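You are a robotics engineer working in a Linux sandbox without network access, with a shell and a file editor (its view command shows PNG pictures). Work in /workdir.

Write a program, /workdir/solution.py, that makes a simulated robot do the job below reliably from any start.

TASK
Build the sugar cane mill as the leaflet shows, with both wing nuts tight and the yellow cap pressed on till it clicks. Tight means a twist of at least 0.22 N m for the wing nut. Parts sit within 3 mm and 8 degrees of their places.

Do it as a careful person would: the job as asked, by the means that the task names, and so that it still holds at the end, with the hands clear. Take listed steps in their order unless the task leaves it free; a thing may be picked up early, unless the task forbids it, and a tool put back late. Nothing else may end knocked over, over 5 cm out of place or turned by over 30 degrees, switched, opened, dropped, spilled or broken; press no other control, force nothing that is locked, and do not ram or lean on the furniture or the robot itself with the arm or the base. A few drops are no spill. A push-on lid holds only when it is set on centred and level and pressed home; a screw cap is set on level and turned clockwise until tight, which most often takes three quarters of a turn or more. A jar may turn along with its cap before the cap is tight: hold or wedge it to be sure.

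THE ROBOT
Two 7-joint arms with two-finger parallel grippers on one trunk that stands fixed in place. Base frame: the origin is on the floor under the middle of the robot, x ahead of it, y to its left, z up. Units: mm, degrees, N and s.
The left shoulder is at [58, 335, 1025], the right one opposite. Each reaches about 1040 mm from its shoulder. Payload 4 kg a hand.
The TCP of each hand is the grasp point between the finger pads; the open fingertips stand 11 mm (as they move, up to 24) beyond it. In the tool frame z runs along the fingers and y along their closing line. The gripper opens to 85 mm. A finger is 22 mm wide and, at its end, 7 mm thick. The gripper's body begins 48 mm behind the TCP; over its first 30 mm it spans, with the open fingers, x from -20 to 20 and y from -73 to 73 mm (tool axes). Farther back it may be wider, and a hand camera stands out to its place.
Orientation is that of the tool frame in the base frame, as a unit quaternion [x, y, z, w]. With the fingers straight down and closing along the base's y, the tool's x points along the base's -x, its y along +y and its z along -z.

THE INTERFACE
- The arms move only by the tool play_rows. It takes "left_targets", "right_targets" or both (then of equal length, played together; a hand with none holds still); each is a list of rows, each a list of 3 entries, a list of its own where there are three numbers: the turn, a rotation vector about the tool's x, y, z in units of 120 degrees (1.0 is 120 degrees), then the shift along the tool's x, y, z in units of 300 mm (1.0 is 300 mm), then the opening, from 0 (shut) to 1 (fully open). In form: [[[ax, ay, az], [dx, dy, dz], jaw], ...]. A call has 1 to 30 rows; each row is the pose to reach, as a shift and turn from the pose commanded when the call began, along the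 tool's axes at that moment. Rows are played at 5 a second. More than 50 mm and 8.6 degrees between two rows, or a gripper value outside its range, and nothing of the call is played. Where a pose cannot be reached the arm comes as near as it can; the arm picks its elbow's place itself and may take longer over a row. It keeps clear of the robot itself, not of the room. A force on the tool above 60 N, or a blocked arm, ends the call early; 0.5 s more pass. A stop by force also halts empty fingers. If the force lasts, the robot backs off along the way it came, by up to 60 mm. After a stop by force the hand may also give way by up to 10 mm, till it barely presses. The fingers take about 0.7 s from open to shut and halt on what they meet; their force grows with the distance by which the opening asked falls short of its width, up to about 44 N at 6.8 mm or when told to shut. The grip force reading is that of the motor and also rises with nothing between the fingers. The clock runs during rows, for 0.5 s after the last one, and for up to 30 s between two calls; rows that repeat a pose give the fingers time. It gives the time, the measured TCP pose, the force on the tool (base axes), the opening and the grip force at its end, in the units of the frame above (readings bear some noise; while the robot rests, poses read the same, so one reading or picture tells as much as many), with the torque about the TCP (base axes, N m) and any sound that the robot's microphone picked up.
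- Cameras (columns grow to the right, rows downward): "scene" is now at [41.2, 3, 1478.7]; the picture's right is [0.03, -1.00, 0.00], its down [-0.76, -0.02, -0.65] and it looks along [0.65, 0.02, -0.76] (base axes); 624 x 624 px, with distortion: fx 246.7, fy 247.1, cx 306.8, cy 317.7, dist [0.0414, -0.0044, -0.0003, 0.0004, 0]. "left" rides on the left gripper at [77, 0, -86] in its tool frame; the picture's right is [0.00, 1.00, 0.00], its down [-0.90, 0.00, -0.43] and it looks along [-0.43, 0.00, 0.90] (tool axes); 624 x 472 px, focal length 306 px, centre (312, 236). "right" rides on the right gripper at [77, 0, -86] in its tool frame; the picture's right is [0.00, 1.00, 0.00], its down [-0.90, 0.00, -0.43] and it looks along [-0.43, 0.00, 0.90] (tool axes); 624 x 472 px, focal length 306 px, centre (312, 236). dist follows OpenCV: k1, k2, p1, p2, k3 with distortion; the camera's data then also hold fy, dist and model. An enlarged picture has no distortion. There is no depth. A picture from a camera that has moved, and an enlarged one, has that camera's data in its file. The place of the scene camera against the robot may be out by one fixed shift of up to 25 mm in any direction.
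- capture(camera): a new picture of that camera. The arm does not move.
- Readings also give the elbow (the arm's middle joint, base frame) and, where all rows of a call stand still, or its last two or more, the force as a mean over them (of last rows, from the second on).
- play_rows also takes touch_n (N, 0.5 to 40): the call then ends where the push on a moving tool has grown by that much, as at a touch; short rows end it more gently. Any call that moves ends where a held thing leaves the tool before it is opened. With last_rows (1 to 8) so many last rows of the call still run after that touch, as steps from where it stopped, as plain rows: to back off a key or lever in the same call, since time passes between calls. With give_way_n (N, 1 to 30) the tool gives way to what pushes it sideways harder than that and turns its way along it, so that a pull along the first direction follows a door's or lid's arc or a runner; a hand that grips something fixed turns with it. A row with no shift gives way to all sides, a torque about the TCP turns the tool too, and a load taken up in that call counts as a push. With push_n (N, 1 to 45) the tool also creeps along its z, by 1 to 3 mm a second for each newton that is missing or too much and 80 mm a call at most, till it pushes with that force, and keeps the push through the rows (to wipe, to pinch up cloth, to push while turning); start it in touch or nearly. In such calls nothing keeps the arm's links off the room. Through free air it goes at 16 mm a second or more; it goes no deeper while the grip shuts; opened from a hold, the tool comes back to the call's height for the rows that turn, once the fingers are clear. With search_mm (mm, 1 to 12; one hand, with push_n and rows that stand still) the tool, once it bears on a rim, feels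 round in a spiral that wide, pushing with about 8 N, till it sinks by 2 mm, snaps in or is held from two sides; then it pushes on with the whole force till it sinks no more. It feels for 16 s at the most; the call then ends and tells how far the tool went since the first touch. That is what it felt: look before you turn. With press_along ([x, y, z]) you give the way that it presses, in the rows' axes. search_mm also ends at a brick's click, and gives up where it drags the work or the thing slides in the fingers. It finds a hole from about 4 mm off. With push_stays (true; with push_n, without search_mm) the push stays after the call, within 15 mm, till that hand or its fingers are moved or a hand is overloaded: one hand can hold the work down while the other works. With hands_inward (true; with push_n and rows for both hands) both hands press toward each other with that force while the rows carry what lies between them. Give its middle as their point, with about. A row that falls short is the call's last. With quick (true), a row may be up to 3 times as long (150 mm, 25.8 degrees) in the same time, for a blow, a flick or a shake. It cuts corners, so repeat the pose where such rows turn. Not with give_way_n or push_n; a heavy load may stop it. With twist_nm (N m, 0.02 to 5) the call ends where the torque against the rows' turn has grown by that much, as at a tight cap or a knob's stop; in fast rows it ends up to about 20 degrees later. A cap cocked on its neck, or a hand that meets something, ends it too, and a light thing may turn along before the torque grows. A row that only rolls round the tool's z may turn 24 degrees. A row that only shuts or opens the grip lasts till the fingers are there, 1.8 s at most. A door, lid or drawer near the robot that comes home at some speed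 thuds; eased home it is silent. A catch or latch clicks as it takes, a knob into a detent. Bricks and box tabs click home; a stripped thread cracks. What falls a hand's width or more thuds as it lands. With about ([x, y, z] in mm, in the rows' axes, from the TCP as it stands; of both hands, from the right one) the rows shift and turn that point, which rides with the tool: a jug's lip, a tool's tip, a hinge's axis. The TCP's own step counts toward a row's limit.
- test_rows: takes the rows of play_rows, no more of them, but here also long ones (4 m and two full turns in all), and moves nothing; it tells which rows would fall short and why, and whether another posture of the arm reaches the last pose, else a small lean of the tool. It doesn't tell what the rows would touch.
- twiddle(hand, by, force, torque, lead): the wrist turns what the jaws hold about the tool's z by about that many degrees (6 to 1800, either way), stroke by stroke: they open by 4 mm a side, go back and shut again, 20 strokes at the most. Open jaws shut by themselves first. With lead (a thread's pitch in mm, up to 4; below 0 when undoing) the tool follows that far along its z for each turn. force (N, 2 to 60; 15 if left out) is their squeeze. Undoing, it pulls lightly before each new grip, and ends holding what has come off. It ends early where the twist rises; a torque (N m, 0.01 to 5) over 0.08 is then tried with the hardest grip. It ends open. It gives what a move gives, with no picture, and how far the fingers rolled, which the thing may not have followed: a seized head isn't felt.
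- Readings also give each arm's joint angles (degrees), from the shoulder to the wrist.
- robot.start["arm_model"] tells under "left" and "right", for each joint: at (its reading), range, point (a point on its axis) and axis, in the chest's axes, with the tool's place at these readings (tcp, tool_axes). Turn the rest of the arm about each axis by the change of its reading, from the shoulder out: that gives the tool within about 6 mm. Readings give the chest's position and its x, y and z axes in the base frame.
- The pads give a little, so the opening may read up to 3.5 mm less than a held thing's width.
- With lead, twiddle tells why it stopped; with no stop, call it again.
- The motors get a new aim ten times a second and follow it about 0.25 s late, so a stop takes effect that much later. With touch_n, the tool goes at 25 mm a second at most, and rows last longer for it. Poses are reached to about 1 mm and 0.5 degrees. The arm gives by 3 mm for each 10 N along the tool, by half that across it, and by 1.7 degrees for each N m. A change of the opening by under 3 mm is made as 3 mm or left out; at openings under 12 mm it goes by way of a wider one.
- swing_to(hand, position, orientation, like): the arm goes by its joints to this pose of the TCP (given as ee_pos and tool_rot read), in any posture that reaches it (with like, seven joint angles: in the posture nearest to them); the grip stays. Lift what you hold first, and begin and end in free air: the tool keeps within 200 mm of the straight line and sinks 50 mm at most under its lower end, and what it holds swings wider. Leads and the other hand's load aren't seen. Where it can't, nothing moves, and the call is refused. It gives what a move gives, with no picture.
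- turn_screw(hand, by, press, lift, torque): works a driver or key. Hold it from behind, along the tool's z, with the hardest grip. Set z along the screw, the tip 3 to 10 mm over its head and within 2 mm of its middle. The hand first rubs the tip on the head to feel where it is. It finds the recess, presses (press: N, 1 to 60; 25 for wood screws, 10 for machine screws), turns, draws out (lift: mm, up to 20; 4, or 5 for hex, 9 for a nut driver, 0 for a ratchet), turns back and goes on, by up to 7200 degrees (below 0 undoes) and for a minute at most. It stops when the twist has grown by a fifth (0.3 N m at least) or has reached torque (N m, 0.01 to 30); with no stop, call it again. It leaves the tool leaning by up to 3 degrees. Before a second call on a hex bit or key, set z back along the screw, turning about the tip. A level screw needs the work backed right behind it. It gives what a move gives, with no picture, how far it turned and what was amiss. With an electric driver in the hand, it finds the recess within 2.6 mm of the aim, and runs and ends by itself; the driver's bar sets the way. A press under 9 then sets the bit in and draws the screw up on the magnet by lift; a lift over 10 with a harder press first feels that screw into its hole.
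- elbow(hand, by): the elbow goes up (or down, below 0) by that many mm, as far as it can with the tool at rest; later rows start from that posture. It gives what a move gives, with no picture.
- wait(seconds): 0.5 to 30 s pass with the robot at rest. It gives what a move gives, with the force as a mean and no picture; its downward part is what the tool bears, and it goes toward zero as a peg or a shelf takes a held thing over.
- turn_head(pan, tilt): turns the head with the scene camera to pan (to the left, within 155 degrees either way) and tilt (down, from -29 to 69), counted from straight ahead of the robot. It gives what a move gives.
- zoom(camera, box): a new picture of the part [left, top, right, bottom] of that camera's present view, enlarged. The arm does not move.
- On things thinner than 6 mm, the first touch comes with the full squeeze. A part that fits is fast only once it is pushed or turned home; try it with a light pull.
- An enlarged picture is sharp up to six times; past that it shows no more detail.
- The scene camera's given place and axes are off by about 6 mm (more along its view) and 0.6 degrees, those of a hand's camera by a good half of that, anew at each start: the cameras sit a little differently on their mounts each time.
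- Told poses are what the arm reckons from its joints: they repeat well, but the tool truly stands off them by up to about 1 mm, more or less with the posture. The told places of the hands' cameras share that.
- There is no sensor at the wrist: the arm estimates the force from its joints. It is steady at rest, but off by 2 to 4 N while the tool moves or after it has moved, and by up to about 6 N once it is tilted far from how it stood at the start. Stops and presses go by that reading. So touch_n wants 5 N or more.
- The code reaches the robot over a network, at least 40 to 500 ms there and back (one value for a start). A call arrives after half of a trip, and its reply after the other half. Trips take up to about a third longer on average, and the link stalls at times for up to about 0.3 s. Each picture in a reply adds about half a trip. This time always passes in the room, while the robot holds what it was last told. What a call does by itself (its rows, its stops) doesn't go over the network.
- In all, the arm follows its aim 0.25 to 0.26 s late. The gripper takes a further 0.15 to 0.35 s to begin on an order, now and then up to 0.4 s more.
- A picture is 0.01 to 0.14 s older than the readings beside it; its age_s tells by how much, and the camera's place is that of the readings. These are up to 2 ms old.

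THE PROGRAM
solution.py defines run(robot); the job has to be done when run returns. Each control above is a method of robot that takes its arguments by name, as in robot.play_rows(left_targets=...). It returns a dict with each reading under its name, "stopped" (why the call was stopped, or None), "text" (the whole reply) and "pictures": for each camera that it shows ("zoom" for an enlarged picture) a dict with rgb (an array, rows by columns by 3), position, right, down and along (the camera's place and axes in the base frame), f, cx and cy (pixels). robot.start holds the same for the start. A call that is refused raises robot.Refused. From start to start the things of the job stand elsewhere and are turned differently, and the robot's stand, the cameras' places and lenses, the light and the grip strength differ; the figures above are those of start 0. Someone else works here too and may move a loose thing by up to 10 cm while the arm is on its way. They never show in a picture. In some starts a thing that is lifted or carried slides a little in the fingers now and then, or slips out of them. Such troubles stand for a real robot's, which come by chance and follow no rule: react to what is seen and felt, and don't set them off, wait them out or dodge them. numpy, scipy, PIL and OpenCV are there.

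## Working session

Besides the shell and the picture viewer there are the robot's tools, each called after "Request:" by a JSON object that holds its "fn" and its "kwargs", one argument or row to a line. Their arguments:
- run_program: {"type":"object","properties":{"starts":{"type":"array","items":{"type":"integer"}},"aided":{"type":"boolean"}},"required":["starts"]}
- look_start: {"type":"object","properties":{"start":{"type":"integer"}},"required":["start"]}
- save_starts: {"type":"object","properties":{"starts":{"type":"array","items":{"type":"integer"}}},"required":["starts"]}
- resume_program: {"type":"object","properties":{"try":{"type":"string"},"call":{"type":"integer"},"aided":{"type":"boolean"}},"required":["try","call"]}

Start 0 reads:
time: 0.0
left_ee_pos: [431.3, 159.3, 1078.2]
left_tool_rot: [0.001, 1.0, 0.0, 0.0]
left_wrist_force: [0.0, 0.0, 0.0]
left_ft_torque: [0.0, 0.0, 0.0]
left_grip_width: 85.3
left_gripper_force: 0.0
left_joint angles: [-16.2, 23.1, -60.7, 83.7, 20.1, 84.8, 135.7]
left_elbow: [210.9, 382.9, 1414.1]
right_ee_pos: [416.1, -194.8, 1084.6]
right_tool_rot: [0.0, 1.0, 0.001, 0.001]
right_wrist_force: [0.0, 0.0, 0.0]
right_ft_torque: [0.0, 0.0, 0.0]
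right_grip_width: 85.3
right_gripper_force: 0.2
right_joint angles: [-28.8, 22.2, -71.2, 87.4, 21.0, 85.4, 137.3]
right_elbow: [190.0, -412.1, 1417.0]
chest position: [0.1, 0.0, 1024.9]
chest axes: [[1.0, -0.0002, 0.0], [0.0002, 1.0, 0.0], [0.0, 0.0, 1.0]]
head pan, tilt: [1.8, 49.7]
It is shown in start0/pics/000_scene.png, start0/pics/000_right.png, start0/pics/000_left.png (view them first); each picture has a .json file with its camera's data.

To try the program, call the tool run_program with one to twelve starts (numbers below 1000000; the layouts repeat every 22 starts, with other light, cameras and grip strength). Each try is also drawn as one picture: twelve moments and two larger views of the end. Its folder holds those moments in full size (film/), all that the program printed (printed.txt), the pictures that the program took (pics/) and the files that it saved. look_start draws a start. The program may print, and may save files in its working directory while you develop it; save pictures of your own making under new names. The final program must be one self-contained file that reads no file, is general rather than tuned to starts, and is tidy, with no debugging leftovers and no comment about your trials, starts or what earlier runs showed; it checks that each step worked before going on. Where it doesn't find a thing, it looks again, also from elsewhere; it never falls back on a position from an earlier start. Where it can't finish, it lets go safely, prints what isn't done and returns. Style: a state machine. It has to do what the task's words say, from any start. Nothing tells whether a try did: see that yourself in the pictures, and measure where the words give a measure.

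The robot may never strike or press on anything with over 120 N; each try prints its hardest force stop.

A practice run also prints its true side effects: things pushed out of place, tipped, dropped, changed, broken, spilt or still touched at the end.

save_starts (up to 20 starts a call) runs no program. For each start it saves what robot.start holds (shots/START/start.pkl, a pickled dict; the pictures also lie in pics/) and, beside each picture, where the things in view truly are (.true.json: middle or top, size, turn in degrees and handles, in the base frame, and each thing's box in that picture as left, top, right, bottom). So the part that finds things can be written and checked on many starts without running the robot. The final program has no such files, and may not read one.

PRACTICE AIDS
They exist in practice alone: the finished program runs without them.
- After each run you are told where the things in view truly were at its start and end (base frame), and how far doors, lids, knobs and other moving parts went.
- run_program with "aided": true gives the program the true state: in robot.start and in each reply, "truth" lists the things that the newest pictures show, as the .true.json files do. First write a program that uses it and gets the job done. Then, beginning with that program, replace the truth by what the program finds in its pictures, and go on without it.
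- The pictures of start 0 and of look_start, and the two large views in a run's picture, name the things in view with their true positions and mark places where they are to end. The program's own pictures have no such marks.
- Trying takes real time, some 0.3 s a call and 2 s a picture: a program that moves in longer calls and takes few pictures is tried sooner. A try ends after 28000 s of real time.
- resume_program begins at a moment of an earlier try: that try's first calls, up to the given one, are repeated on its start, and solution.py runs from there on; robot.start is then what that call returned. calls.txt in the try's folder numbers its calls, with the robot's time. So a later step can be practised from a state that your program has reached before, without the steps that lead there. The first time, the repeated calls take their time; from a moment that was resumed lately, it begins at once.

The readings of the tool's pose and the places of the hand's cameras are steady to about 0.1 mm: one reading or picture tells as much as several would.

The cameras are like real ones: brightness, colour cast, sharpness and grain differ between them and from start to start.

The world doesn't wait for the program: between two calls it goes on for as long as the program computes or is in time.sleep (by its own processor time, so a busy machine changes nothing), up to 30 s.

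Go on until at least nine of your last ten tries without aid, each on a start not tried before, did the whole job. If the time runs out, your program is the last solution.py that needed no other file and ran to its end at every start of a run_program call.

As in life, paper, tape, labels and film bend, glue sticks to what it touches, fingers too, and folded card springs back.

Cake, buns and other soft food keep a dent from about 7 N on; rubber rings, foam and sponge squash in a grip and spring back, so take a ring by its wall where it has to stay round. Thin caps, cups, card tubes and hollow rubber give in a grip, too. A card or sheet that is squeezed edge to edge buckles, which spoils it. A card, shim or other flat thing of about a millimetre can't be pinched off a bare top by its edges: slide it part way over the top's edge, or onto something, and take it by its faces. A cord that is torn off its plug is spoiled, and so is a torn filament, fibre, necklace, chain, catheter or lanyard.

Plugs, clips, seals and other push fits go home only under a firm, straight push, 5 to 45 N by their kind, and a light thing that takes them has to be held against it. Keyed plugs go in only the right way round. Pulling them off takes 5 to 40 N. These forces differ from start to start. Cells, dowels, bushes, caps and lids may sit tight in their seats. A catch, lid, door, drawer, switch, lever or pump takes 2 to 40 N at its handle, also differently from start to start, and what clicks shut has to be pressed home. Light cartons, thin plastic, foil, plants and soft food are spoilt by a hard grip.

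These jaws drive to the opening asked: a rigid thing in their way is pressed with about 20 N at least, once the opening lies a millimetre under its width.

```bash
cd /workdir; ls -laR . | head -50; cat start0/pics/*.json; nproc; free -g; python3 -c "import cv2, scipy, numpy; print(cv2.__version__, scipy.__version__, numpy.__version__)"; pip list 2>/dev/null
```

```text
.:
total 16
drwxr-xr-x  4 agent agent 4096 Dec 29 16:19 .
drwxr-xr-x 22 root  root  4096 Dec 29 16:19 ..
drwxr-xr-x  2 agent agent 4096 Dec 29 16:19 pics
drwxr-xr-x  3 agent agent 4096 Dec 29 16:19 start0

./pics:
total 8
drwxr-xr-x 2 agent agent 4096 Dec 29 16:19 .
drwxr-xr-x 4 agent agent 4096 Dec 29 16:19 ..

./start0:
total 12
drwxr-xr-x 3 agent agent 4096 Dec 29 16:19 .
drwxr-xr-x 4 agent agent 4096 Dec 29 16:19 ..
drwxr-xr-x 2 agent agent 4096 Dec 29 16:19 pics

./start0/pics:
total 1384
drwxr-xr-x 2 agent agent   4096 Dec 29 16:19 .
drwxr-xr-x 3 agent agent   4096 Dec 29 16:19 ..
-rw-r--r-- 1 agent agent    191 Jan  1  1970 000_left.json
-rw-r--r-- 1 agent agent 405194 Jan  1  1970 000_left.png
-rw-r--r-- 1 agent agent    193 Jan  1  1970 000_right.json
-rw-r--r-- 1 agent agent 371086 Jan  1  1970 000_right.png
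-rw-r--r-- 1 agent agent    271 Jan  1  1970 000_scene.json
-rw-r--r-- 1 agent agent 616260 Jan  1  1970 000_scene.png
{"position": [354.7, 159.8, 1164.3], "right": [0.0019, 1.0, 0.0004], "down": [0.903, -0.002, 0.4296], "along": [0.4296, -0.0005, -0.903], "f": 306.0, "cx": 312.0, "cy": 236.0, "age_s": 0.034}{"position": [339.8, -194.6, 1171.8], "right": [0.0014, 1.0, 0.0014], "down": [0.9028, -0.0019, 0.4301], "along": [0.4301, 0.0007, -0.9028], "f": 306.0, "cx": 312.0, "cy": 236.0, "age_s": 0.03}{"position": [41.2, 3.0, 1478.7], "right": [0.0304, -0.9995, 0.0], "down": [-0.7627, -0.0232, -0.6463], "along": [0.646, 0.0196, -0.7631], "f": 246.7, "cx": 306.8, "cy": 317.7, "fy": 247.1, "dist": [0.0414, -0.0044, -0.0003, 0.0004, 0], "model": "radial", "age_s": 0.052}2
               total        used        free      shared  buff/cache   available
Mem:               3           0           3           0           0           3
Swap:              0           0           0
4.12.0 1.16.1 2.3.5
```

View /workdir/start0/pics/000_scene.png

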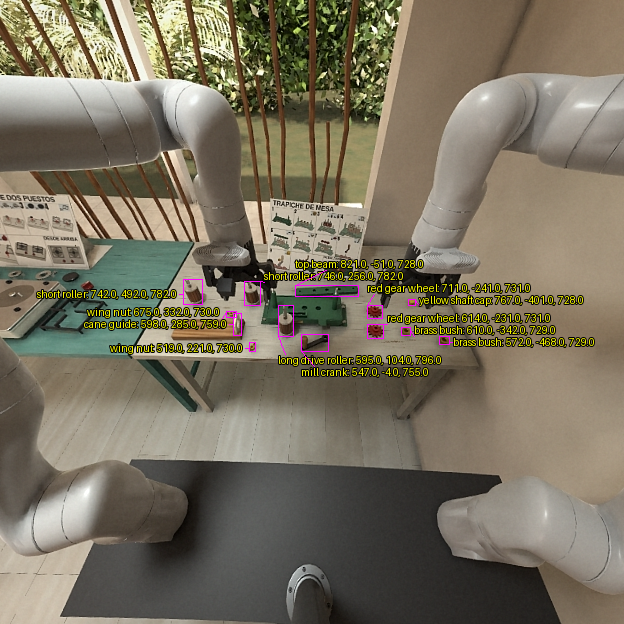

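View /workdir/start0/pics/000_right.png

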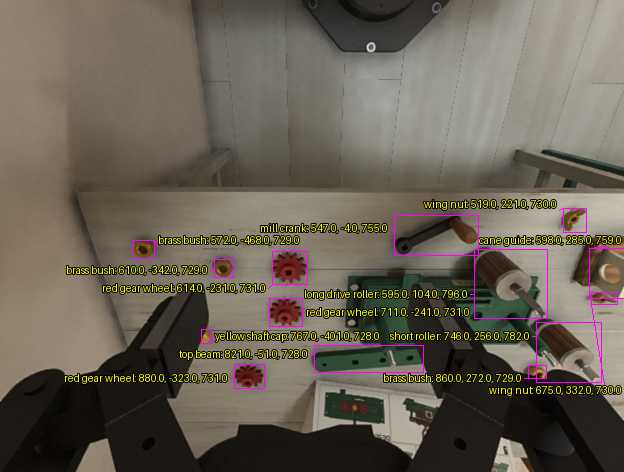

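View /workdir/start0/pics/000_left.png

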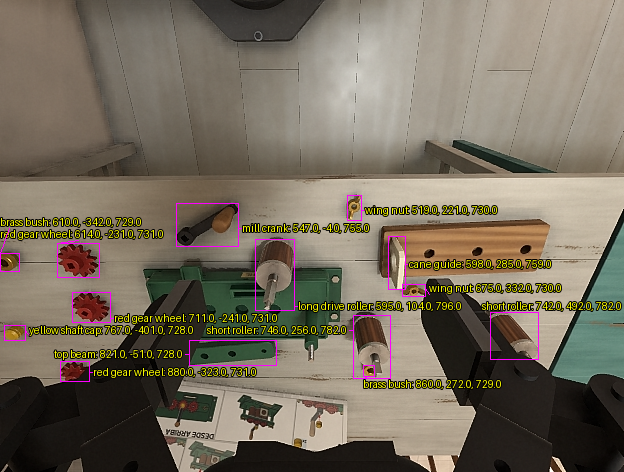

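Request:
{"fn": "save_starts", "kwargs": {
  "starts": [0,1,2,3,4,5,6,7,8,9,10,11,12,13,14,15,16,17,18,19]
}}

```text
shots/0: start.pkl, pics/000_scene.true.json, pics/000_right.true.json, pics/000_left.true.json
shots/1: start.pkl, pics/000_scene.true.json, pics/000_right.true.json, pics/000_left.true.json
shots/2: start.pkl, pics/000_scene.true.json, pics/000_right.true.json, pics/000_left.true.json
shots/3: start.pkl, pics/000_scene.true.json, pics/000_right.true.json, pics/000_left.true.json
shots/4: start.pkl, pics/000_scene.true.json, pics/000_right.true.json, pics/000_left.true.json
shots/5: start.pkl, pics/000_scene.true.json, pics/000_right.true.json, pics/000_left.true.json
shots/6: start.pkl, pics/000_scene.true.json, pics/000_right.true.json, pics/000_left.true.json
shots/7: start.pkl, pics/000_scene.true.json, pics/000_right.true.json, pics/000_left.true.json
shots/8: start.pkl, pics/000_scene.true.json, pics/000_right.true.json, pics/000_left.true.json
shots/9: start.pkl, pics/000_scene.true.json, pics/000_right.true.json, pics/000_left.true.json
shots/10: start.pkl, pics/000_scene.true.json, pics/000_right.true.json, pics/000_left.true.json
shots/11: start.pkl, pics/000_scene.true.json, pics/000_right.true.json, pics/000_left.true.json
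shots/12: start.pkl, pics/000_scene.true.json, pics/000_right.true.json, pics/000_left.true.json
shots/13: start.pkl, pics/000_scene.true.json, pics/000_right.true.json, pics/000_left.true.json
shots/14: start.pkl, pics/000_scene.true.json, pics/000_right.true.json, pics/000_left.true.json
shots/15: start.pkl, pics/000_scene.true.json, pics/000_right.true.json, pics/000_left.true.json
shots/16: start.pkl, pics/000_scene.true.json, pics/000_right.true.json, pics/000_left.true.json
shots/17: start.pkl, pics/000_scene.true.json, pics/000_right.true.json, pics/000_left.true.json
shots/18: start.pkl, pics/000_scene.true.json, pics/000_right.true.json, pics/000_left.true.json
shots/19: start.pkl, pics/000_scene.true.json, pics/000_right.true.json, pics/000_left.true.json
```

```bash
cd /workdir; ls shots shots/0 shots/0/pics; for f in shots/0/pics/*.true.json; do echo $f; cat $f; echo; done; python3 -c "
import pickle
d=pickle.load(open('shots/0/start.pkl','rb'))
for k,v in d.items():
    if k!='pictures': print(k, ':', v)
print({k:list(v.keys()) for k,v in d['pictures'].items()})
"
```

```text
shots:
0
1
10
11
12
13
14
15
16
17
18
19
2
3
4
5
6
7
8
9

shots/0:
pics
start.pkl

shots/0/pics:
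000_left.json
000_left.png
000_left.true.json
000_right.json
000_right.png
000_right.true.json
000_scene.json
000_scene.png
000_scene.true.json
shots/0/pics/000_left.true.json
{"time_s": 0.0, "things": [{"name": "brass bush", "centre": [860.0, 272.0, 729.0], "size": [30.0, 30.0, 19.0], "yaw": -77.0, "tilt": 0, "foot_top_z": [720.0, 739.0], "box": [363, 365, 374, 376]}, {"name": "short roller", "centre": [746.0, 256.0, 782.0], "size": [50.0, 50.0, 124.0], "yaw": -95.0, "tilt": 0, "foot_top_z": [720.0, 844.0], "box": [353, 315, 390, 378]}, {"name": "red gear wheel", "centre": [614.0, -231.0, 731.0], "size": [61.0, 61.0, 22.0], "yaw": -84.0, "tilt": 0, "foot_top_z": [720.0, 742.0], "box": [57, 243, 99, 277]}, {"name": "brass bush", "centre": [610.0, -342.0, 729.0], "size": [30.0, 30.0, 19.0], "yaw": -159.0, "tilt": 0, "foot_top_z": [720.0, 739.0], "box": [0, 253, 19, 271]}, {"name": "long drive roller", "centre": [595.0, 104.0, 796.0], "size": [50.0, 50.0, 152.0], "yaw": 127.0, "tilt": 0, "foot_top_z": [720.0, 872.0], "box": [255, 239, 294, 310]}, {"name": "red gear wheel", "centre": [880.0, -323.0, 731.0], "size": [61.0, 61.0, 22.0], "yaw": 120.0, "tilt": 0, "foot_top_z": [720.0, 742.0], "box": [60, 361, 89, 381]}, {"name": "brass bush", "centre": [572.0, -468.0, 729.0], "size": [30.0, 30.0, 19.0], "yaw": 114.0, "tilt": 0, "foot_top_z": [720.0, 739.0]}, {"name": "short roller", "centre": [742.0, 492.0, 782.0], "size": [50.0, 50.0, 124.0], "yaw": 63.0, "tilt": 0, "foot_top_z": [720.0, 844.0], "box": [490, 312, 538, 359]}, {"name": "red gear wheel", "centre": [711.0, -241.0, 731.0], "size": [61.0, 61.0, 22.0], "yaw": 140.0, "tilt": 0, "foot_top_z": [720.0, 742.0], "box": [72, 292, 110, 322]}, {"name": "cane guide", "centre": [598.0, 285.0, 759.0], "size": [64.0, 8.0, 70.0],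 "yaw": 2.0, "tilt": 0, "foot_top_z": [724.0, 794.0], "box": [388, 236, 405, 289]}, {"name": "top beam", "centre": [821.0, -51.0, 728.0], "size": [272.0, 42.0, 16.0], "yaw": 96.0, "tilt": 0, "foot_top_z": [720.0, 736.0], "box": [189, 340, 276, 365]}, {"name": "mill crank", "centre": [547.0, -4.0, 755.0], "size": [111.0, 26.0, 70.0], "yaw": 120.0, "tilt": 0, "foot_top_z": [720.0, 790.0], "box": [176, 203, 238, 246]}, {"name": "wing nut", "centre": [675.0, 332.0, 730.0], "size": [40.0, 18.0, 20.0], "yaw": -90.0, "tilt": 0, "foot_top_z": [720.0, 740.0], "box": [402, 284, 425, 296]}, {"name": "wing nut", "centre": [519.0, 221.0, 730.0], "size": [40.0, 18.0, 20.0], "yaw": -19.0, "tilt": 0, "foot_top_z": [720.0, 740.0], "box": [347, 195, 361, 220]}, {"name": "yellow shaft cap", "centre": [767.0, -401.0, 728.0], "size": [24.0, 24.0, 17.0], "yaw": -95.0, "tilt": 0, "foot_top_z": [720.0, 737.0], "box": [4, 325, 25, 340]}]}
shots/0/pics/000_right.true.json
{"time_s": 0.0, "things": [{"name": "brass bush", "centre": [860.0, 272.0, 729.0], "size": [30.0, 30.0, 19.0], "yaw": -77.0, "tilt": 0, "foot_top_z": [720.0, 739.0], "box": [528, 365, 546, 378]}, {"name": "short roller", "centre": [746.0, 256.0, 782.0], "size": [50.0, 50.0, 124.0], "yaw": -95.0, "tilt": 0, "foot_top_z": [720.0, 844.0], "box": [536, 322, 601, 382]}, {"name": "red gear wheel", "centre": [614.0, -231.0, 731.0], "size": [61.0, 61.0, 22.0], "yaw": -84.0, "tilt": 0, "foot_top_z": [720.0, 742.0], "box": [272, 251, 307, 284]}, {"name": "brass bush", "centre": [610.0, -342.0, 729.0], "size": [30.0, 30.0, 19.0], "yaw": -159.0, "tilt": 0, "foot_top_z": [720.0, 739.0], "box": [214, 259, 233, 277]}, {"name": "long drive roller", "centre": [595.0, 104.0, 796.0], "size": [50.0, 50.0, 152.0], "yaw": 127.0, "tilt": 0, "foot_top_z":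 [720.0, 872.0], "box": [474, 249, 547, 318]}, {"name": "red gear wheel", "centre": [880.0, -323.0, 731.0], "size": [61.0, 61.0, 22.0], "yaw": 120.0, "tilt": 0, "foot_top_z": [720.0, 742.0], "box": [234, 364, 264, 388]}, {"name": "brass bush", "centre": [572.0, -468.0, 729.0], "size": [30.0, 30.0, 19.0], "yaw": 114.0, "tilt": 0, "foot_top_z": [720.0, 739.0], "box": [133, 240, 154, 258]}, {"name": "short roller", "centre": [742.0, 492.0, 782.0], "size": [50.0, 50.0, 124.0], "yaw": 63.0, "tilt": 0, "foot_top_z": [720.0, 844.0]}, {"name": "red gear wheel", "centre": [711.0, -241.0, 731.0], "size": [61.0, 61.0, 22.0], "yaw": 140.0, "tilt": 0, "foot_top_z": [720.0, 742.0], "box": [269, 298, 302, 326]}, {"name": "cane guide", "centre": [598.0, 285.0, 759.0], "size": [64.0, 8.0, 70.0], "yaw": 2.0, "tilt": 0, "foot_top_z": [724.0, 794.0], "box": [589, 248, 624, 298]}, {"name": "top beam", "centre": [821.0, -51.0, 728.0], "size": [272.0, 42.0, 16.0], "yaw": 96.0, "tilt": 0, "foot_top_z": [720.0, 736.0], "box": [314, 345, 423, 372]}, {"name": "mill crank", "centre": [547.0, -4.0, 755.0], "size": [111.0, 26.0, 70.0], "yaw": 120.0, "tilt": 0, "foot_top_z": [720.0, 790.0], "box": [394, 215, 478, 255]}, {"name": "wing nut", "centre": [675.0, 332.0, 730.0], "size": [40.0, 18.0, 20.0], "yaw": -90.0, "tilt": 0, "foot_top_z": [720.0, 740.0], "box": [591, 292, 617, 304]}, {"name": "wing nut", "centre": [519.0, 221.0, 730.0], "size": [40.0, 18.0, 20.0], "yaw": -19.0, "tilt": 0, "foot_top_z": [720.0, 740.0], "box": [563, 208, 586, 232]}, {"name": "yellow shaft cap", "centre": [767.0, -401.0, 728.0], "size": [24.0, 24.0, 17.0], "yaw": -95.0, "tilt": 0, "foot_top_z": [720.0, 737.0], "box": [201, 329, 211, 343]}]}
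shots/0/pics/000_scene.true.json
{"time_s": 0.0, "things": [{"name": "brass bush", "centre": [860.0, 272.0, 729.0], "size": [30.0, 30.0, 19.0], "yaw": -77.0, "tilt": 0, "foot_top_z": [720.0, 739.0]}, {"name": "short roller", "centre": [746.0, 256.0, 782.0], "size": [50.0, 50.0, 124.0], "yaw": -95.0, "tilt": 0, "foot_top_z": [720.0, 844.0], "box": [244, 281, 260, 305]}, {"name": "red gear wheel", "centre": [614.0, -231.0, 731.0], "size": [61.0, 61.0, 22.0], "yaw": -84.0, "tilt": 0, "foot_top_z": [720.0, 742.0], "box": [367, 324, 383, 338]}, {"name": "brass bush", "centre": [610.0, -342.0, 729.0], "size": [30.0, 30.0, 19.0], "yaw": -159.0, "tilt": 0, "foot_top_z": [720.0, 739.0], "box": [401, 327, 410, 335]}, {"name": "long drive roller", "centre": [595.0, 104.0, 796.0], "size": [50.0, 50.0, 152.0], "yaw": 127.0, "tilt": 0, "foot_top_z": [720.0, 872.0], "box": [278, 305, 293, 336]}, {"name": "red gear wheel", "centre": [880.0, -323.0, 731.0], "size": [61.0, 61.0, 22.0], "yaw": 120.0, "tilt": 0, "foot_top_z": [720.0, 742.0]}, {"name": "brass bush", "centre": [572.0, -468.0, 729.0], "size": [30.0, 30.0, 19.0], "yaw": 114.0, "tilt": 0, "foot_top_z": [720.0, 739.0], "box": [439, 336, 449, 344]}, {"name": "short roller", "centre": [742.0, 492.0, 782.0], "size": [50.0, 50.0, 124.0], "yaw": 63.0, "tilt": 0, "foot_top_z": [720.0, 844.0], "box": [183, 279, 202, 304]}, {"name": "red gear wheel", "centre": [711.0, -241.0, 731.0], "size": [61.0, 61.0, 22.0], "yaw": 140.0, "tilt": 0, "foot_top_z": [720.0, 742.0], "box": [367, 305, 382, 318]}, {"name": "cane guide", "centre": [598.0, 285.0, 759.0], "size": [64.0, 8.0, 70.0], "yaw": 2.0, "tilt": 0, "foot_top_z": [724.0, 794.0], "box": [233, 313, 241, 335]}, {"name": "top beam", "centre": [821.0, -51.0, 728.0], "size": [272.0, 42.0, 16.0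], "yaw": 96.0, "tilt": 0, "foot_top_z": [720.0, 736.0], "box": [295, 285, 358, 296]}, {"name": "mill crank", "centre": [547.0, -4.0, 755.0], "size": [111.0, 26.0, 70.0], "yaw": 120.0, "tilt": 0, "foot_top_z": [720.0, 790.0], "box": [301, 334, 328, 351]}, {"name": "wing nut", "centre": [675.0, 332.0, 730.0], "size": [40.0, 18.0, 20.0], "yaw": -90.0, "tilt": 0, "foot_top_z": [720.0, 740.0], "box": [226, 311, 236, 317]}, {"name": "wing nut", "centre": [519.0, 221.0, 730.0], "size": [40.0, 18.0, 20.0], "yaw": -19.0, "tilt": 0, "foot_top_z": [720.0, 740.0], "box": [249, 342, 255, 351]}, {"name": "yellow shaft cap", "centre": [767.0, -401.0, 728.0], "size": [24.0, 24.0, 17.0], "yaw": -95.0, "tilt": 0, "foot_top_z": [720.0, 737.0], "box": [408, 299, 415, 305]}]}
stopped : None
text : time: 0.0
left_ee_pos: [431.3, 159.3, 1078.2]
left_tool_rot: [0.001, 1.0, 0.0, 0.0]
left_wrist_force: [0.0, 0.0, 0.0]
left_ft_torque: [0.0, 0.0, 0.0]
left_grip_width: 85.3
left_gripper_force: 0.0
left_joint angles: [-16.2, 23.1, -60.7, 83.7, 20.1, 84.8, 135.7]
left_elbow: [210.9, 382.9, 1414.1]
right_ee_pos: [416.1, -194.8, 1084.6]
right_tool_rot: [0.0, 1.0, 0.001, 0.001]
right_wrist_force: [0.0, 0.0, 0.0]
right_ft_torque: [0.0, 0.0, 0.0]
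right_grip_width: 85.3
right_gripper_force: 0.2
right_joint angles: [-28.8, 22.2, -71.2, 87.4, 21.0, 85.4, 137.3]
right_elbow: [190.0, -412.1, 1417.0]
chest position: [0.1, 0.0, 1024.9]
chest axes: [[1.0, -0.0002, 0.0], [0.0002, 1.0, 0.0], [0.0, 0.0, 1.0]]
head pan, tilt: [1.8, 49.7]
time : 0.0
left_ee_pos : [431.3, 159.3, 1078.2]
left_tool_rot : [0.001, 1.0, 0.0, 0.0]
left_wrist_force : [0.0, 0.0, 0.0]
left_ft_torque : [0.0, 0.0, 0.0]
left_grip_width : 85.3
left_gripper_force : 0.0
left_joint angles : [-16.2, 23.1, -60.7, 83.7, 20.1, 84.8, 135.7]
left_elbow : [210.9, 382.9, 1414.1]
right_ee_pos : [416.1, -194.8, 1084.6]
right_tool_rot : [0.0, 1.0, 0.001, 0.001]
right_wrist_force : [0.0, 0.0, 0.0]
right_ft_torque : [0.0, 0.0, 0.0]
right_grip_width : 85.3
right_gripper_force : 0.2
right_joint angles : [-28.8, 22.2, -71.2, 87.4, 21.0, 85.4, 137.3]
right_elbow : [190.0, -412.1, 1417.0]
chest position : [0.1, 0.0, 1024.9]
chest axes : [[1.0, -0.0002, 0.0], [0.0002, 1.0, 0.0], [0.0, 0.0, 1.0]]
head pan, tilt : [1.8, 49.7]
arm_model : {'left': {'at': [-16.2, 23.11, -60.72, 83.72, 20.12, 84.8, 135.73], 'range': [[-175.0, 175.0], [-126.0, 126.0], [-175.0, 175.0], [2.0, 145.0], [-175.0, 175.0], [-117.0, 117.0], [-175.0, 175.0]], 'point': [[60.0, 330.0, -128.4], [58.5, 335.2, 0.0], [136.0, 364.3, 193.5], [211.3, 382.9, 389.2], [355.7, 233.5, 372.6], [431.1, 159.7, 363.0], [431.1, 159.5, 195.6]], 'axis': [[0.0, 0.0, -1.0], [-0.279, 0.9603, 0.0], [0.3769, 0.1095, 0.9197], [0.6339, 0.6935, -0.3424], [0.7125, -0.6958, -0.0902], [0.6987, 0.7154, 0.0003], [0.0005, -0.0001, -1.0]], 'slides': [False, False, False, False, False, False, False], 'tcp': [431.1, 159.5, 53.5], 'tool_axes': [[-1.0, 0.0009, -0.0005], [0.0009, 1.0, -0.0001], [0.0005, -0.0001, -1.0]]}, 'right': {'at': [-28.83, 22.18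, -71.19, 87.38, 20.99, 85.37, 137.26], 'range': [[-175.0, 175.0], [-126.0, 126.0], [-175.0, 175.0], [2.0, 145.0], [-175.0, 175.0], [-117.0, 117.0], [-175.0, 175.0]], 'point': [[60.0, -330.0, -128.4], [57.4, -334.7, 0.0], [123.9, -378.6, 194.8], [189.6, -412.4, 391.9], [338.4, -267.0, 377.7], [415.8, -195.2, 369.3], [415.9, -194.9, 201.8]], 'axis': [[0.0, 0.0, 1.0], [0.4823, 0.876, 0.0], [-0.3307, 0.1821, -0.926], [-0.6123, 0.7052, 0.3574], [-0.7325, -0.6761, 0.0792], [-0.6783, 0.7348, 0.0002], [-0.001, -0.0012, 1.0]], 'slides': [False, False, False, False, False, False, False], 'tcp': [416.0, -194.7, 59.8], 'tool_axes': [[-1.0, 0.0005, -0.001], [0.0005, 1.0, 0.0012], [0.001, 0.0012, -1.0]]}}
{'scene': ['position', 'right', 'down', 'along', 'f', 'cx', 'cy', 'fy', 'dist', 'model', 'age_s', 'rgb'], 'right': ['position', 'right', 'down', 'along', 'f', 'cx', 'cy', 'age_s', 'rgb'], 'left': ['position', 'right', 'down', 'along', 'f', 'cx', 'cy', 'age_s', 'rgb']}
```

```bash
cd /workdir; cat > sheet.py <<'E'
import sys
from PIL import Image
def sheet(files,out,cols,scale=1.0,crop=None):
    ims=[Image.open(f).convert('RGB') for f in files]
    if crop: ims=[i.crop(crop) for i in ims]
    w,h=ims[0].size; w=int(w*scale);h=int(h*scale)
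    rows=(len(ims)+cols-1)//cols
    S=Image.new('RGB',(w*cols,h*rows))
    for k,i in enumerate(ims): S.paste(i.resize((w,h),Image.LANCZOS),((k%cols)*w,(k//cols)*h))
    S.save(out)
if __name__=='__main__':
    out=sys.argv[1];cols=int(sys.argv[2]);scale=float(sys.argv[3])
    sheet(sys.argv[4:],out,cols,scale)
E
mkdir -p v; python3 -c "
from sheet import sheet
sheet([f'shots/{i}/pics/000_scene.png' for i in range(20)],'v/scenes.png',4,1.0,(100,170,540,420))
"
python3 - <<'E'
import json,pickle
for s in range(20):
    th={}
    for c in ['scene','left','right']:
        for t in json.load(open(f'/workdir/shots/{s}/pics/000_{c}.true.json'))['things']:
            th[(t['name'],tuple(t['centre']))]=t
    d=pickle.load(open(f'/workdir/shots/{s}/start.pkl','rb'))
    print(s,d['left_ee_pos'],d['right_ee_pos'],d['chest position'],d['head pan, tilt'],len(th))
    print('   ','; '.join(f"{k[0].split()[-1][:4]}{'L' if 'long' in k[0] else ''} {k[1][0]:.0f},{k[1][1]:.0f},{k[1][2]:.0f} y{t['yaw']:.0f}" for k,t in sorted(th.items())))
E
```

```text
0 [431.3, 159.3, 1078.2] [416.1, -194.8, 1084.6] [0.1, 0.0, 1024.9] [1.8, 49.7] 15
    bush 572,-468,729 y114; bush 610,-342,729 y-159; bush 860,272,729 y-77; guid 598,285,759 y2; rollL 595,104,796 y127; cran 547,-4,755 y120; whee 614,-231,731 y-84; whee 711,-241,731 y140; whee 880,-323,731 y120; roll 742,492,782 y63; roll 746,256,782 y-95; beam 821,-51,728 y96; nut 519,221,730 y-19; nut 675,332,730 y-90; cap 767,-401,728 y-95
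1 [469.2, 274.9, 1085.2] [513.7, -177.1, 1025.8] [0.0, -0.0, 1024.7] [2.9, 43.3] 16
    bush 558,-174,729 y-91; bush 730,-212,729 y-107; bush 789,288,729 y117; guid 568,253,759 y3; rollL 462,371,796 y-71; cran 488,-175,755 y104; whee 593,-453,731 y-151; whee 620,-247,731 y-120; whee 727,-307,731 y-177; roll 780,142,782 y-69; roll 782,420,782 y86; beam 512,65,728 y-87; nut 606,560,730 y-169; nut 724,247,730 y-89; hold 562,363,731 y-87; cap 788,-117,728 y99
2 [452.3, 301.4, 1115.8] [505.5, -199.3, 1043.0] [-0.1, -0.1, 1024.8] [2.5, 58.9] 16
    bush 468,-50,729 y-21; bush 767,142,729 y-108; bush 794,-325,729 y52; guid 589,302,759 y0; rollL 462,440,745 y89; cran 635,-412,755 y147; whee 512,-418,731 y64; whee 642,-229,731 y-31; whee 784,-188,731 y-139; roll 735,41,782 y-112; roll 808,470,782 y122; beam 534,56,728 y89; nut 471,220,730 y111; nut 764,268,730 y-102; hold 590,412,731 y-90; cap 596,-307,728 y11
3 [297.4, 586.3, 1096.6] [427.4, -170.3, 1115.2] [-0.1, -0.0, 1024.8] [4.3, 44.7] 15
    bush 483,-248,729 y-123; bush 511,-134,729 y68; bush 765,327,729 y-133; guid 546,203,759 y3; rollL 659,451,796 y27; cran 584,-260,755 y167; whee 512,1,731 y38; whee 583,-392,731 y-17; whee 710,-351,731 y-12; roll 689,358,782 y-61; roll 690,267,782 y160; beam 777,10,728 y-107; nut 501,85,730 y-116; nut 517,483,730 y-50; cap 845,-316,728 y22
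4 [462.2, 285.4, 1054.6] [447.2, -104.1, 1048.4] [-0.2, 0.1, 1024.8] [2.3, 47.9] 16
    bush 669,-259,729 y88; bush 742,92,729 y-143; bush 826,271,729 y-34; guid 496,275,759 y-6; rollL 548,186,796 y-158; cran 508,-258,755 y52; whee 565,-390,731 y-14; whee 786,-13,731 y167; whee 795,-277,731 y-105; roll 624,435,782 y-56; roll 736,478,782 y135; beam 489,-8,728 y-93; nut 725,580,730 y114; nut 735,304,730 y62; hold 508,384,731 y-96; cap 593,-465,728 y-81
5 [458.8, 427.5, 1061.9] [374.1, -36.6, 1048.6] [0.0, 0.1, 1025.0] [8.7, 53.6] 16
    bush 500,-259,729 y-176; bush 591,-143,729 y-2; bush 777,413,729 y3; guid 565,355,759 y-1; rollL 702,469,745 y-91; cran 571,135,755 y102; whee 593,-353,731 y116; whee 710,-207,731 y-139; whee 777,6,731 y87; roll 755,316,782 y-62; roll 766,206,782 y157; beam 486,89,728 y-93; nut 486,571,730 y-177; nut 653,373,730 y-139; hold 565,465,731 y-91; cap 561,-213,728 y-105
6 [453.1, 76.2, 1046.3] [447.1, -308.7, 1057.1] [0.2, -0.1, 1024.9] [-17.6, 56.1] 15
    bush 560,-209,729 y110; bush 578,-472,729 y51; bush 713,136,729 y139; guid 583,7,759 y-10; rollL 482,207,796 y-87; cran 719,-332,755 y-52; whee 507,-558,731 y-111; whee 605,-628,731 y160; whee 732,-765,731 y67; roll 553,-64,782 y-4; roll 710,-75,782 y10; beam 478,-344,728 y-93; nut 741,-194,730 y-42; nut 779,-54,730 y41; hold 601,116,731 y-100
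7 [415.5, 197.8, 1107.7] [404.3, -218.9, 1101.3] [-0.0, -0.0, 1024.7] [-3.6, 58.4] 16
    bush 474,-365,729 y-160; bush 769,289,729 y-25; bush 790,-252,729 y115; guid 554,142,759 y-4; rollL 847,206,796 y1; cran 510,-257,755 y70; whee 510,-557,731 y-151; whee 565,-431,731 y-96; whee 673,-359,731 y57; roll 497,470,782 y3; roll 786,-91,782 y-77; beam 525,-41,728 y-96; nut 464,232,730 y-40; nut 729,185,730 y-54; hold 562,252,731 y-94; cap 780,-183,728 y-90
8 [433.5, 152.4, 1079.7] [421.8, -183.4, 1088.4] [0.0, -0.0, 1024.7] [7.8, 60.0] 16
    bush 689,-326,729 y103; bush 736,23,729 y13; bush 745,-297,729 y-110; guid 550,257,759 y0; rollL 574,556,796 y176; cran 714,-97,755 y83; whee 492,-274,731 y-49; whee 687,-220,731 y92; whee 762,-452,731 y-37; roll 465,314,782 y-102; roll 675,217,782 y64; beam 527,-36,728 y97; nut 642,325,730 y-126; nut 780,81,730 y93; hold 550,367,731 y-90; cap 633,-379,728 y-166
9 [510.5, 186.3, 1047.9] [489.3, -237.4, 1051.2] [0.1, -0.0, 1024.6] [6.0, 43.3] 16
    bush 638,-257,729 y-77; bush 700,-220,729 y23; bush 787,112,729 y-44; guid 565,193,759 y-3; rollL 744,265,796 y109; cran 764,-141,755 y98; whee 528,-202,731 y1; whee 754,23,731 y12; whee 760,-443,731 y169; roll 488,487,782 y-81; roll 667,217,782 y173; beam 492,2,728 y-90; nut 476,205,730 y62; nut 700,346,730 y134; hold 572,303,731 y-93; cap 816,-271,728 y95
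10 [419.9, 187.4, 1081.4] [476.5, -261.0, 1077.0] [0.0, 0.1, 1024.8] [-7.7, 60.7] 16
    bush 665,335,729 y-99; bush 670,-376,729 y134; bush 672,-455,729 y19; guid 531,161,759 y-4; rollL 737,355,796 y11; cran 537,-382,755 y-150; whee 503,-225,731 y-170; whee 517,-570,731 y107; whee 773,-458,731 y142; roll 660,274,745 y83; roll 784,109,782 y-85; beam 525,-24,728 y77; nut 457,309,730 y80; nut 681,170,730 y145; hold 539,271,731 y-94; cap 657,-284,728 y-117
11 [412.1, 203.9, 1104.2] [438.1, -139.3, 1070.2] [0.0, 0.0, 1024.9] [-3.6, 43.9] 16
    bush 574,447,729 y-156; bush 629,-280,729 y-4; bush 669,-401,729 y-136; guid 551,144,759 y2; rollL 713,312,796 y-61; cran 517,-322,755 y30; whee 487,-447,731 y116; whee 707,-482,731 y52; whee 755,-246,731 y-158; roll 658,125,782 y148; roll 798,187,782 y144; beam 517,-86,728 y-109; nut 456,139,730 y-175; nut 814,370,730 y-173; hold 547,254,731 y-88; cap 573,-491,728 y-22
12 [482.4, 459.5, 1043.7] [450.5, -92.1, 1062.1] [0.1, -0.1, 1024.8] [9.2, 50.6] 16
    bush 550,586,729 y59; bush 757,-128,729 y-6; bush 767,53,729 y-12; guid 563,268,759 y1; rollL 682,288,796 y-104; cran 598,-193,755 y-160; whee 568,-333,731 y164; whee 718,-273,731 y-63; whee 750,-65,731 y-90; roll 725,414,782 y-62; roll 737,532,782 y-153; beam 511,45,728 y-84; nut 477,311,730 y-118; nut 728,121,730 y-39; hold 561,378,731 y-89; cap 778,-172,728 y177
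13 [468.7, 337.9, 1093.8] [449.7, -96.9, 1105.7] [0.0, 0.0, 1024.7] [10.2, 50.7] 16
    bush 663,367,729 y-93; bush 737,-178,729 y86; bush 816,172,729 y0; guid 579,247,759 y5; rollL 478,518,796 y-105; cran 522,-217,755 y-140; whee 698,-249,731 y-110; whee 705,-358,731 y-131; whee 784,17,731 y-148; roll 669,306,782 y-91; roll 733,571,782 y-92; beam 491,-15,728 y-94; nut 760,122,730 y-100; nut 853,276,730 y120; hold 569,357,731 y-85; cap 546,-308,728 y-32
14 [488.2, 238.3, 1061.3] [419.0, -189.2, 1123.3] [-0.0, 0.1, 1024.8] [-0.1, 55.2] 16
    bush 533,-105,729 y-35; bush 671,-354,729 y-133; bush 751,213,729 y12; guid 553,232,759 y-3; rollL 844,411,796 y105; cran 536,-210,755 y-2; whee 534,-301,731 y137; whee 595,-488,731 y113; whee 851,-446,731 y-78; roll 505,95,782 y-18; roll 733,485,782 y-79; beam 760,24,728 y99; nut 477,325,730 y93; nut 846,273,730 y125; hold 559,342,731 y-93; cap 696,-451,728 y128
15 [445.8, 114.7, 1037.0] [395.0, -236.1, 1122.1] [-0.2, 0.1, 1025.0] [-2.8, 46.3] 16
    bush 663,180,729 y126; bush 721,-501,729 y-40; bush 731,-428,729 y-175; guid 558,162,759 y0; rollL 694,436,796 y157; cran 776,-312,755 y-104; whee 495,-391,731 y138; whee 565,-547,731 y-45; whee 628,-359,731 y-175; roll 470,364,782 y-171; roll 740,138,782 y-171; beam 495,-91,728 y-93; nut 830,257,730 y-162; nut 897,154,730 y100; hold 558,272,731 y-90; cap 483,-472,728 y-99
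16 [408.0, 511.2, 1133.0] [375.4, 32.2, 1044.6] [-0.0, 0.1, 1024.7] [41.6, 47.5] 15
    bush 649,538,729 y10; bush 681,579,729 y-47; bush 743,274,729 y-141; guid 318,533,759 y41; cran 594,266,755 y-125; whee 747,478,731 y48; whee 764,130,731 y105; whee 895,249,731 y59; roll 421,656,782 y-105; roll 431,843,782 y41; beam 460,430,728 y-53; nut 371,812,730 y80; nut 481,741,730 y-100; hold 245,616,731 y-49; cap 917,88,728 y-74
17 [404.6, 218.7, 1093.9] [436.9, -142.7, 1050.2] [0.0, -0.1, 1024.8] [5.7, 51.6] 16
    bush 461,280,729 y-126; bush 537,-297,729 y-82; bush 743,-339,729 y-127; guid 550,257,759 y0; rollL 685,437,796 y14; cran 486,-185,755 y-57; whee 577,-477,731 y-4; whee 670,-354,731 y-174; whee 767,-199,731 y-122; roll 543,569,782 y-68; roll 695,273,782 y-158; beam 524,31,728 y91; nut 772,419,730 y63; nut 792,190,730 y-166; hold 550,367,731 y-90; cap 663,-260,728 y-116
18 [517.0, 435.4, 1036.3] [376.1, 8.9, 1107.4] [-0.1, -0.2, 1024.9] [14.5, 51.4] 16
    bush 724,81,729 y172; bush 726,439,729 y-22; bush 782,164,729 y-82; guid 589,346,759 y-2; rollL 762,498,796 y-90; cran 530,-152,755 y53; whee 491,-263,731 y-73; whee 628,-151,731 y16; whee 677,-293,731 y98; roll 492,579,782 y-40; roll 692,578,782 y-121; beam 529,106,728 y-93; nut 463,214,730 y-127; nut 729,170,730 y126; hold 593,456,731 y-92; cap 703,-108,728 y37
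19 [449.0, 306.5, 1072.9] [439.9, -133.7, 1109.5] [-0.1, 0.0, 1024.8] [9.9, 51.5] 16
    bush 677,524,729 y7; bush 687,-141,729 y-170; bush 790,-169,729 y-110; guid 565,345,759 y-5; rollL 476,482,796 y-149; cran 537,-241,755 y5; whee 554,-315,731 y-85; whee 671,-331,731 y44; whee 744,11,731 y-80; roll 652,281,782 y5; roll 756,288,782 y46; beam 513,42,728 y-108; nut 504,288,730 y-60; nut 778,126,730 y12; hold 575,455,731 y-95; cap 771,-269,728 y-64
```

View /workdir/v/scenes.png

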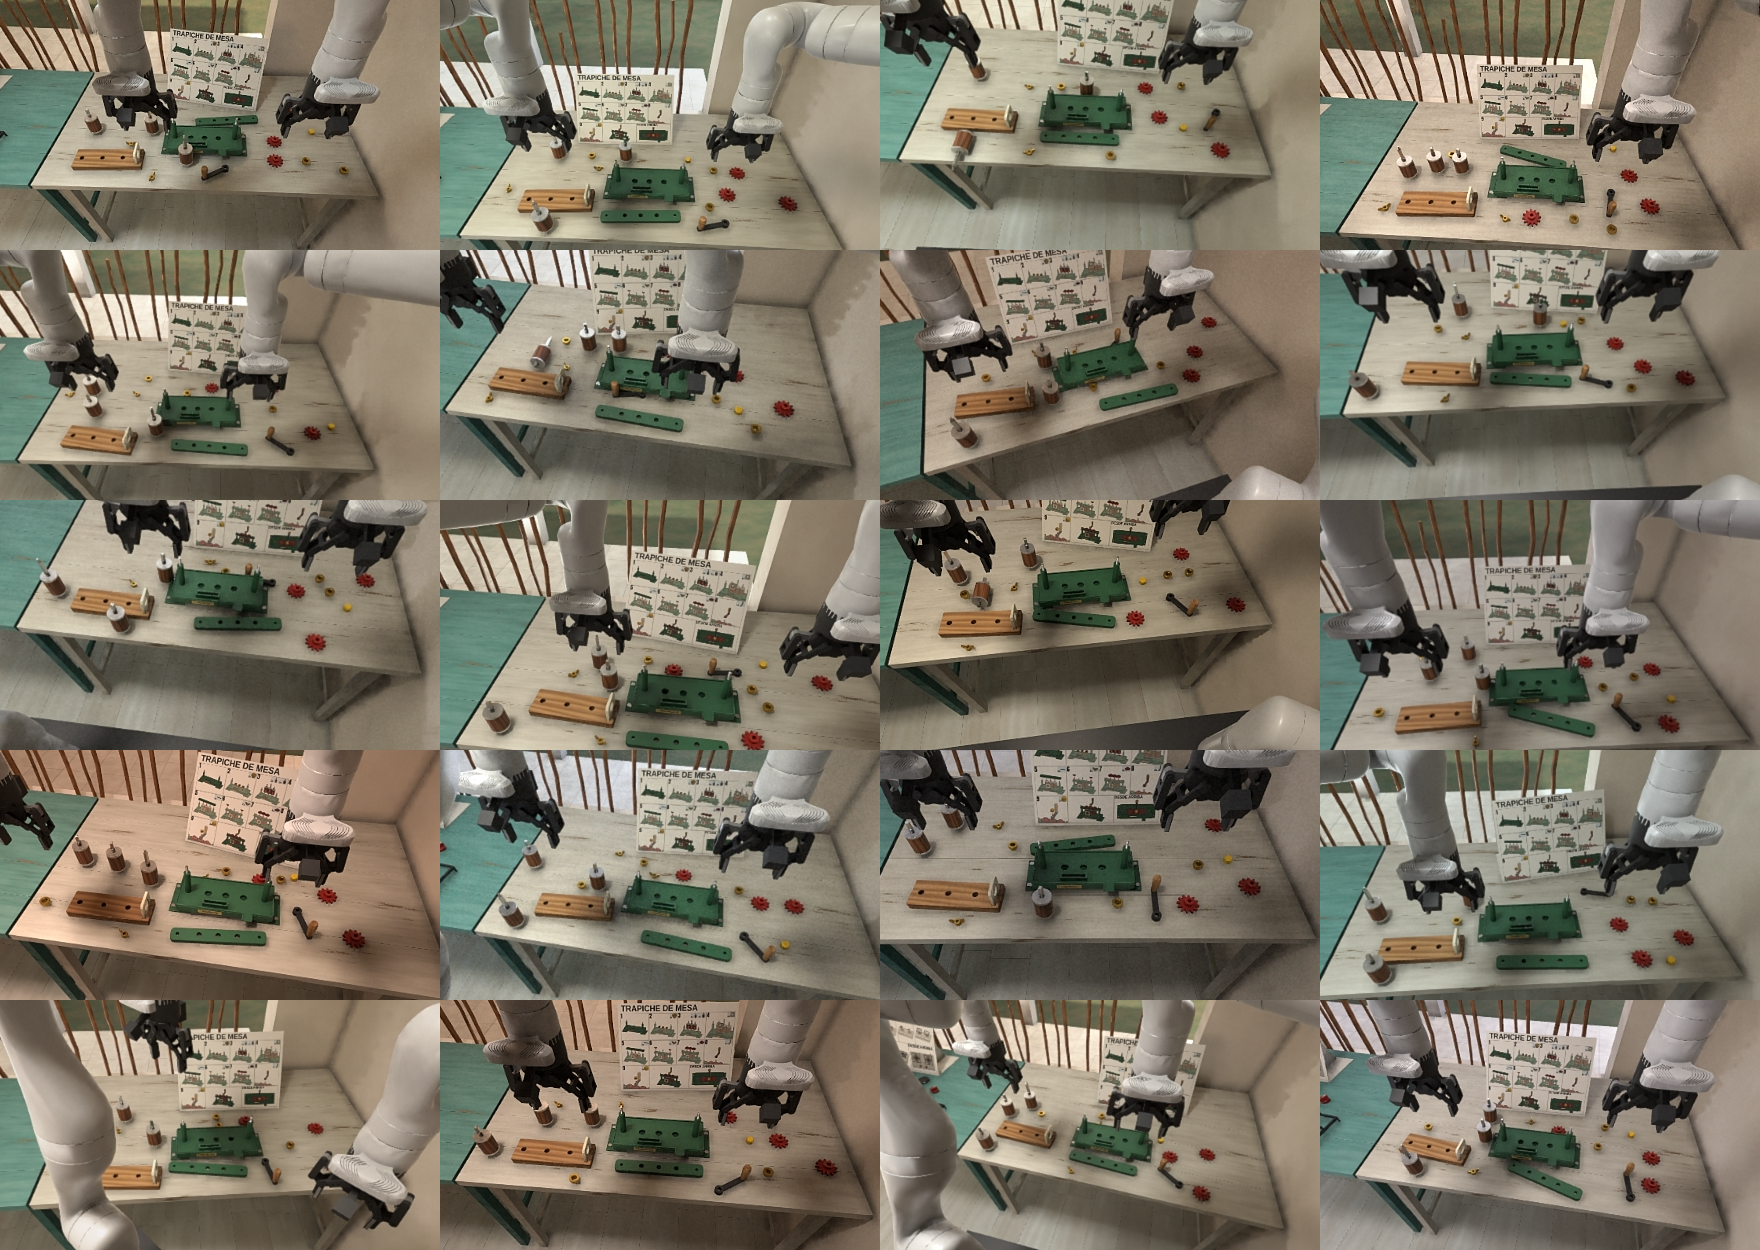

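```bash
cd /workdir; cat > solution.py <<'E'
import numpy as np
def run(robot):
    for box in [(255,195,375,275),(265,195,320,240),(315,195,370,240),(265,225,320,270),(315,225,370,270),(255,275,360,340)]:
        r=robot.zoom(camera='scene',box=list(box))
        print(r['text'])
        print({k:(v if k!='rgb' else v.shape) for k,v in r['pictures']['zoom'].items()})
E
```

```text
(no output)
```

Request:
{"fn": "run_program", "kwargs": {
  "starts": [0],
  "aided": true
}}

```text
start 0: the program ran to its end; ended at 3 s after 6 calls; force stops 0; side effects: none; picture: runs/002_start0/film.png
truly, at the start (base frame, mm): brass bush middle [860.0, 272.0, 729.0], turned -77.0 degrees; short roller middle [746.0, 256.0, 782.0], turned -95.0 degrees; red gear wheel middle [614.0, -231.0, 731.0], turned -84.0 degrees; brass bush middle [610.0, -342.0, 729.0], turned -159.0 degrees; long drive roller middle [595.0, 104.0, 796.0], turned 127.0 degrees; red gear wheel middle [880.0, -323.0, 731.0], turned 120.0 degrees; brass bush middle [572.0, -468.0, 729.0], turned 114.0 degrees; short roller middle [742.0, 492.0, 782.0], turned 63.0 degrees; red gear wheel middle [711.0, -241.0, 731.0], turned 140.0 degrees; cane guide middle [598.0, 285.0, 759.0], turned 2.0 degrees; top beam middle [821.0, -51.0, 728.0], turned 96.0 degrees; mill crank middle [547.0, -4.0, 755.0], turned 120.0 degrees; wing nut middle [675.0, 332.0, 730.0], turned -90.0 degrees; wing nut middle [519.0, 221.0, 730.0], turned -19.0 degrees; yellow shaft cap middle [767.0, -401.0, 728.0], turned -95.0 degrees
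truly, at the end (base frame, mm): brass bush middle [860.0, 272.0, 729.0], turned -77.0 degrees; short roller middle [746.0, 256.0, 782.0], turned -95.0 degrees; red gear wheel middle [614.0, -231.0, 731.0], turned -84.0 degrees; brass bush middle [610.0, -342.0, 729.0], turned -159.0 degrees; long drive roller middle [595.0, 104.0, 796.0], turned 127.0 degrees; red gear wheel middle [880.0, -323.0, 731.0], turned 120.0 degrees; brass bush middle [572.0, -468.0, 729.0], turned 114.0 degrees; short roller middle [742.0, 492.0, 782.0], turned 63.0 degrees; red gear wheel middle [711.0, -241.0, 731.0], turned 140.0 degrees; cane guide middle [598.0, 285.0, 759.0], turned 2.0 degrees; top beam middle [821.0, -51.0, 728.0], turned 96.0 degrees; mill crank middle [547.0, -4.0, 755.0], turned 120.0 degrees; wing nut middle [675.0, 332.0, 730.0], turned -90.0 degrees; wing nut middle [519.0, 221.0, 730.0], turned -19.0 degrees; yellow shaft cap middle [767.0, -401.0, 728.0], turned -95.0 degrees
5.22 times; it has an f, cx and cy of its own
{'position': array([  41.2,    3. , 1478.7]), 'right': array([ 0.0306, -0.9995,  0.    ]), 'down': array([-0.7627, -0.0234, -0.6463]), 'along': array([ 0.646 ,  0.0198, -0.7631]), 'f': 1288.0, 'cx': 269.7, 'cy': 739.0, 'age_s': 0.041, 'rgb': (624, 624, 3)}
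11.39 times; it has an f, cx and cy of its own
{'position': array([  41.2,    3. , 1478.7]), 'right': array([ 0.0306, -0.9995,  0.    ]), 'down': array([-0.7627, -0.0234, -0.6463]), 'along': array([ 0.646 ,  0.0198, -0.7631]), 'f': 2810.7, 'cx': 474.1, 'cy': 1441.8, 'age_s': 0.033, 'rgb': (624, 624, 3)}
11.43 times; it has an f, cx and cy of its own
{'position': array([  41.2,    3. , 1478.7]), 'right': array([ 0.0306, -0.9995,  0.    ]), 'down': array([-0.7627, -0.0234, -0.6463]), 'along': array([ 0.646 ,  0.0198, -0.7631]), 'f': 2818.7, 'cx': -92.9, 'cy': 1444.6, 'age_s': 0.035, 'rgb': (624, 624, 3)}
11.38 times; it has an f, cx and cy of its own
{'position': array([  41.2,    3. , 1478.7]), 'right': array([ 0.0306, -0.9995,  0.    ]), 'down': array([-0.7627, -0.0234, -0.6463]), 'along': array([ 0.646 ,  0.0198, -0.7631]), 'f': 2806.7, 'cx': 474.3, 'cy': 1105.3, 'age_s': 0.05, 'rgb': (624, 624, 3)}
11.39 times; it has an f, cx and cy of its own
{'position': array([  41.2,    3. , 1478.7]), 'right': array([ 0.0306, -0.9995,  0.    ]), 'down': array([-0.7627, -0.0234, -0.6463]), 'along': array([ 0.646 ,  0.0198, -0.7631]), 'f': 2810.7, 'cx': -92.7, 'cy': 1106.0, 'age_s': 0.042, 'rgb': (624, 624, 3)}
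5.96 times; it has an f, cx and cy of its own
{'position': array([  41.2,    3. , 1478.7]), 'right': array([ 0.0306, -0.9995,  0.    ]), 'down': array([-0.7627, -0.0234, -0.6463]), 'along': array([ 0.646 ,  0.0198, -0.7631]), 'f': 1469.7, 'cx': 307.8, 'cy': 372.3, 'age_s': 0.053, 'rgb': (624, 624, 3)}
```

```bash
cd /workdir; ls -R runs/002_start0 | head -50; cat runs/002_start0/calls.txt
```

```text
runs/002_start0:
calls.txt
film
film.png
pics
printed.txt
solution.py

runs/002_start0/film:
00_0s.png
01_0s.png
02_0s.png
03_0s.png
04_0s.png
05_0s.png
06_3s.png
07_3s.png
08_3s.png
09_3s.png
10_3s.png
11_3s.png

runs/002_start0/pics:
000_left.json
000_left.png
000_right.json
000_right.png
000_scene.json
000_scene.png
001_zoom.json
001_zoom.png
002_zoom.json
002_zoom.png
003_zoom.json
003_zoom.png
004_zoom.json
004_zoom.png
005_zoom.json
005_zoom.png
006_zoom.json
006_zoom.png
1 0.2 s zoom
2 0.7 s zoom
3 1.1 s zoom
4 1.6 s zoom
5 2.0 s zoom
6 2.5 s zoom
```

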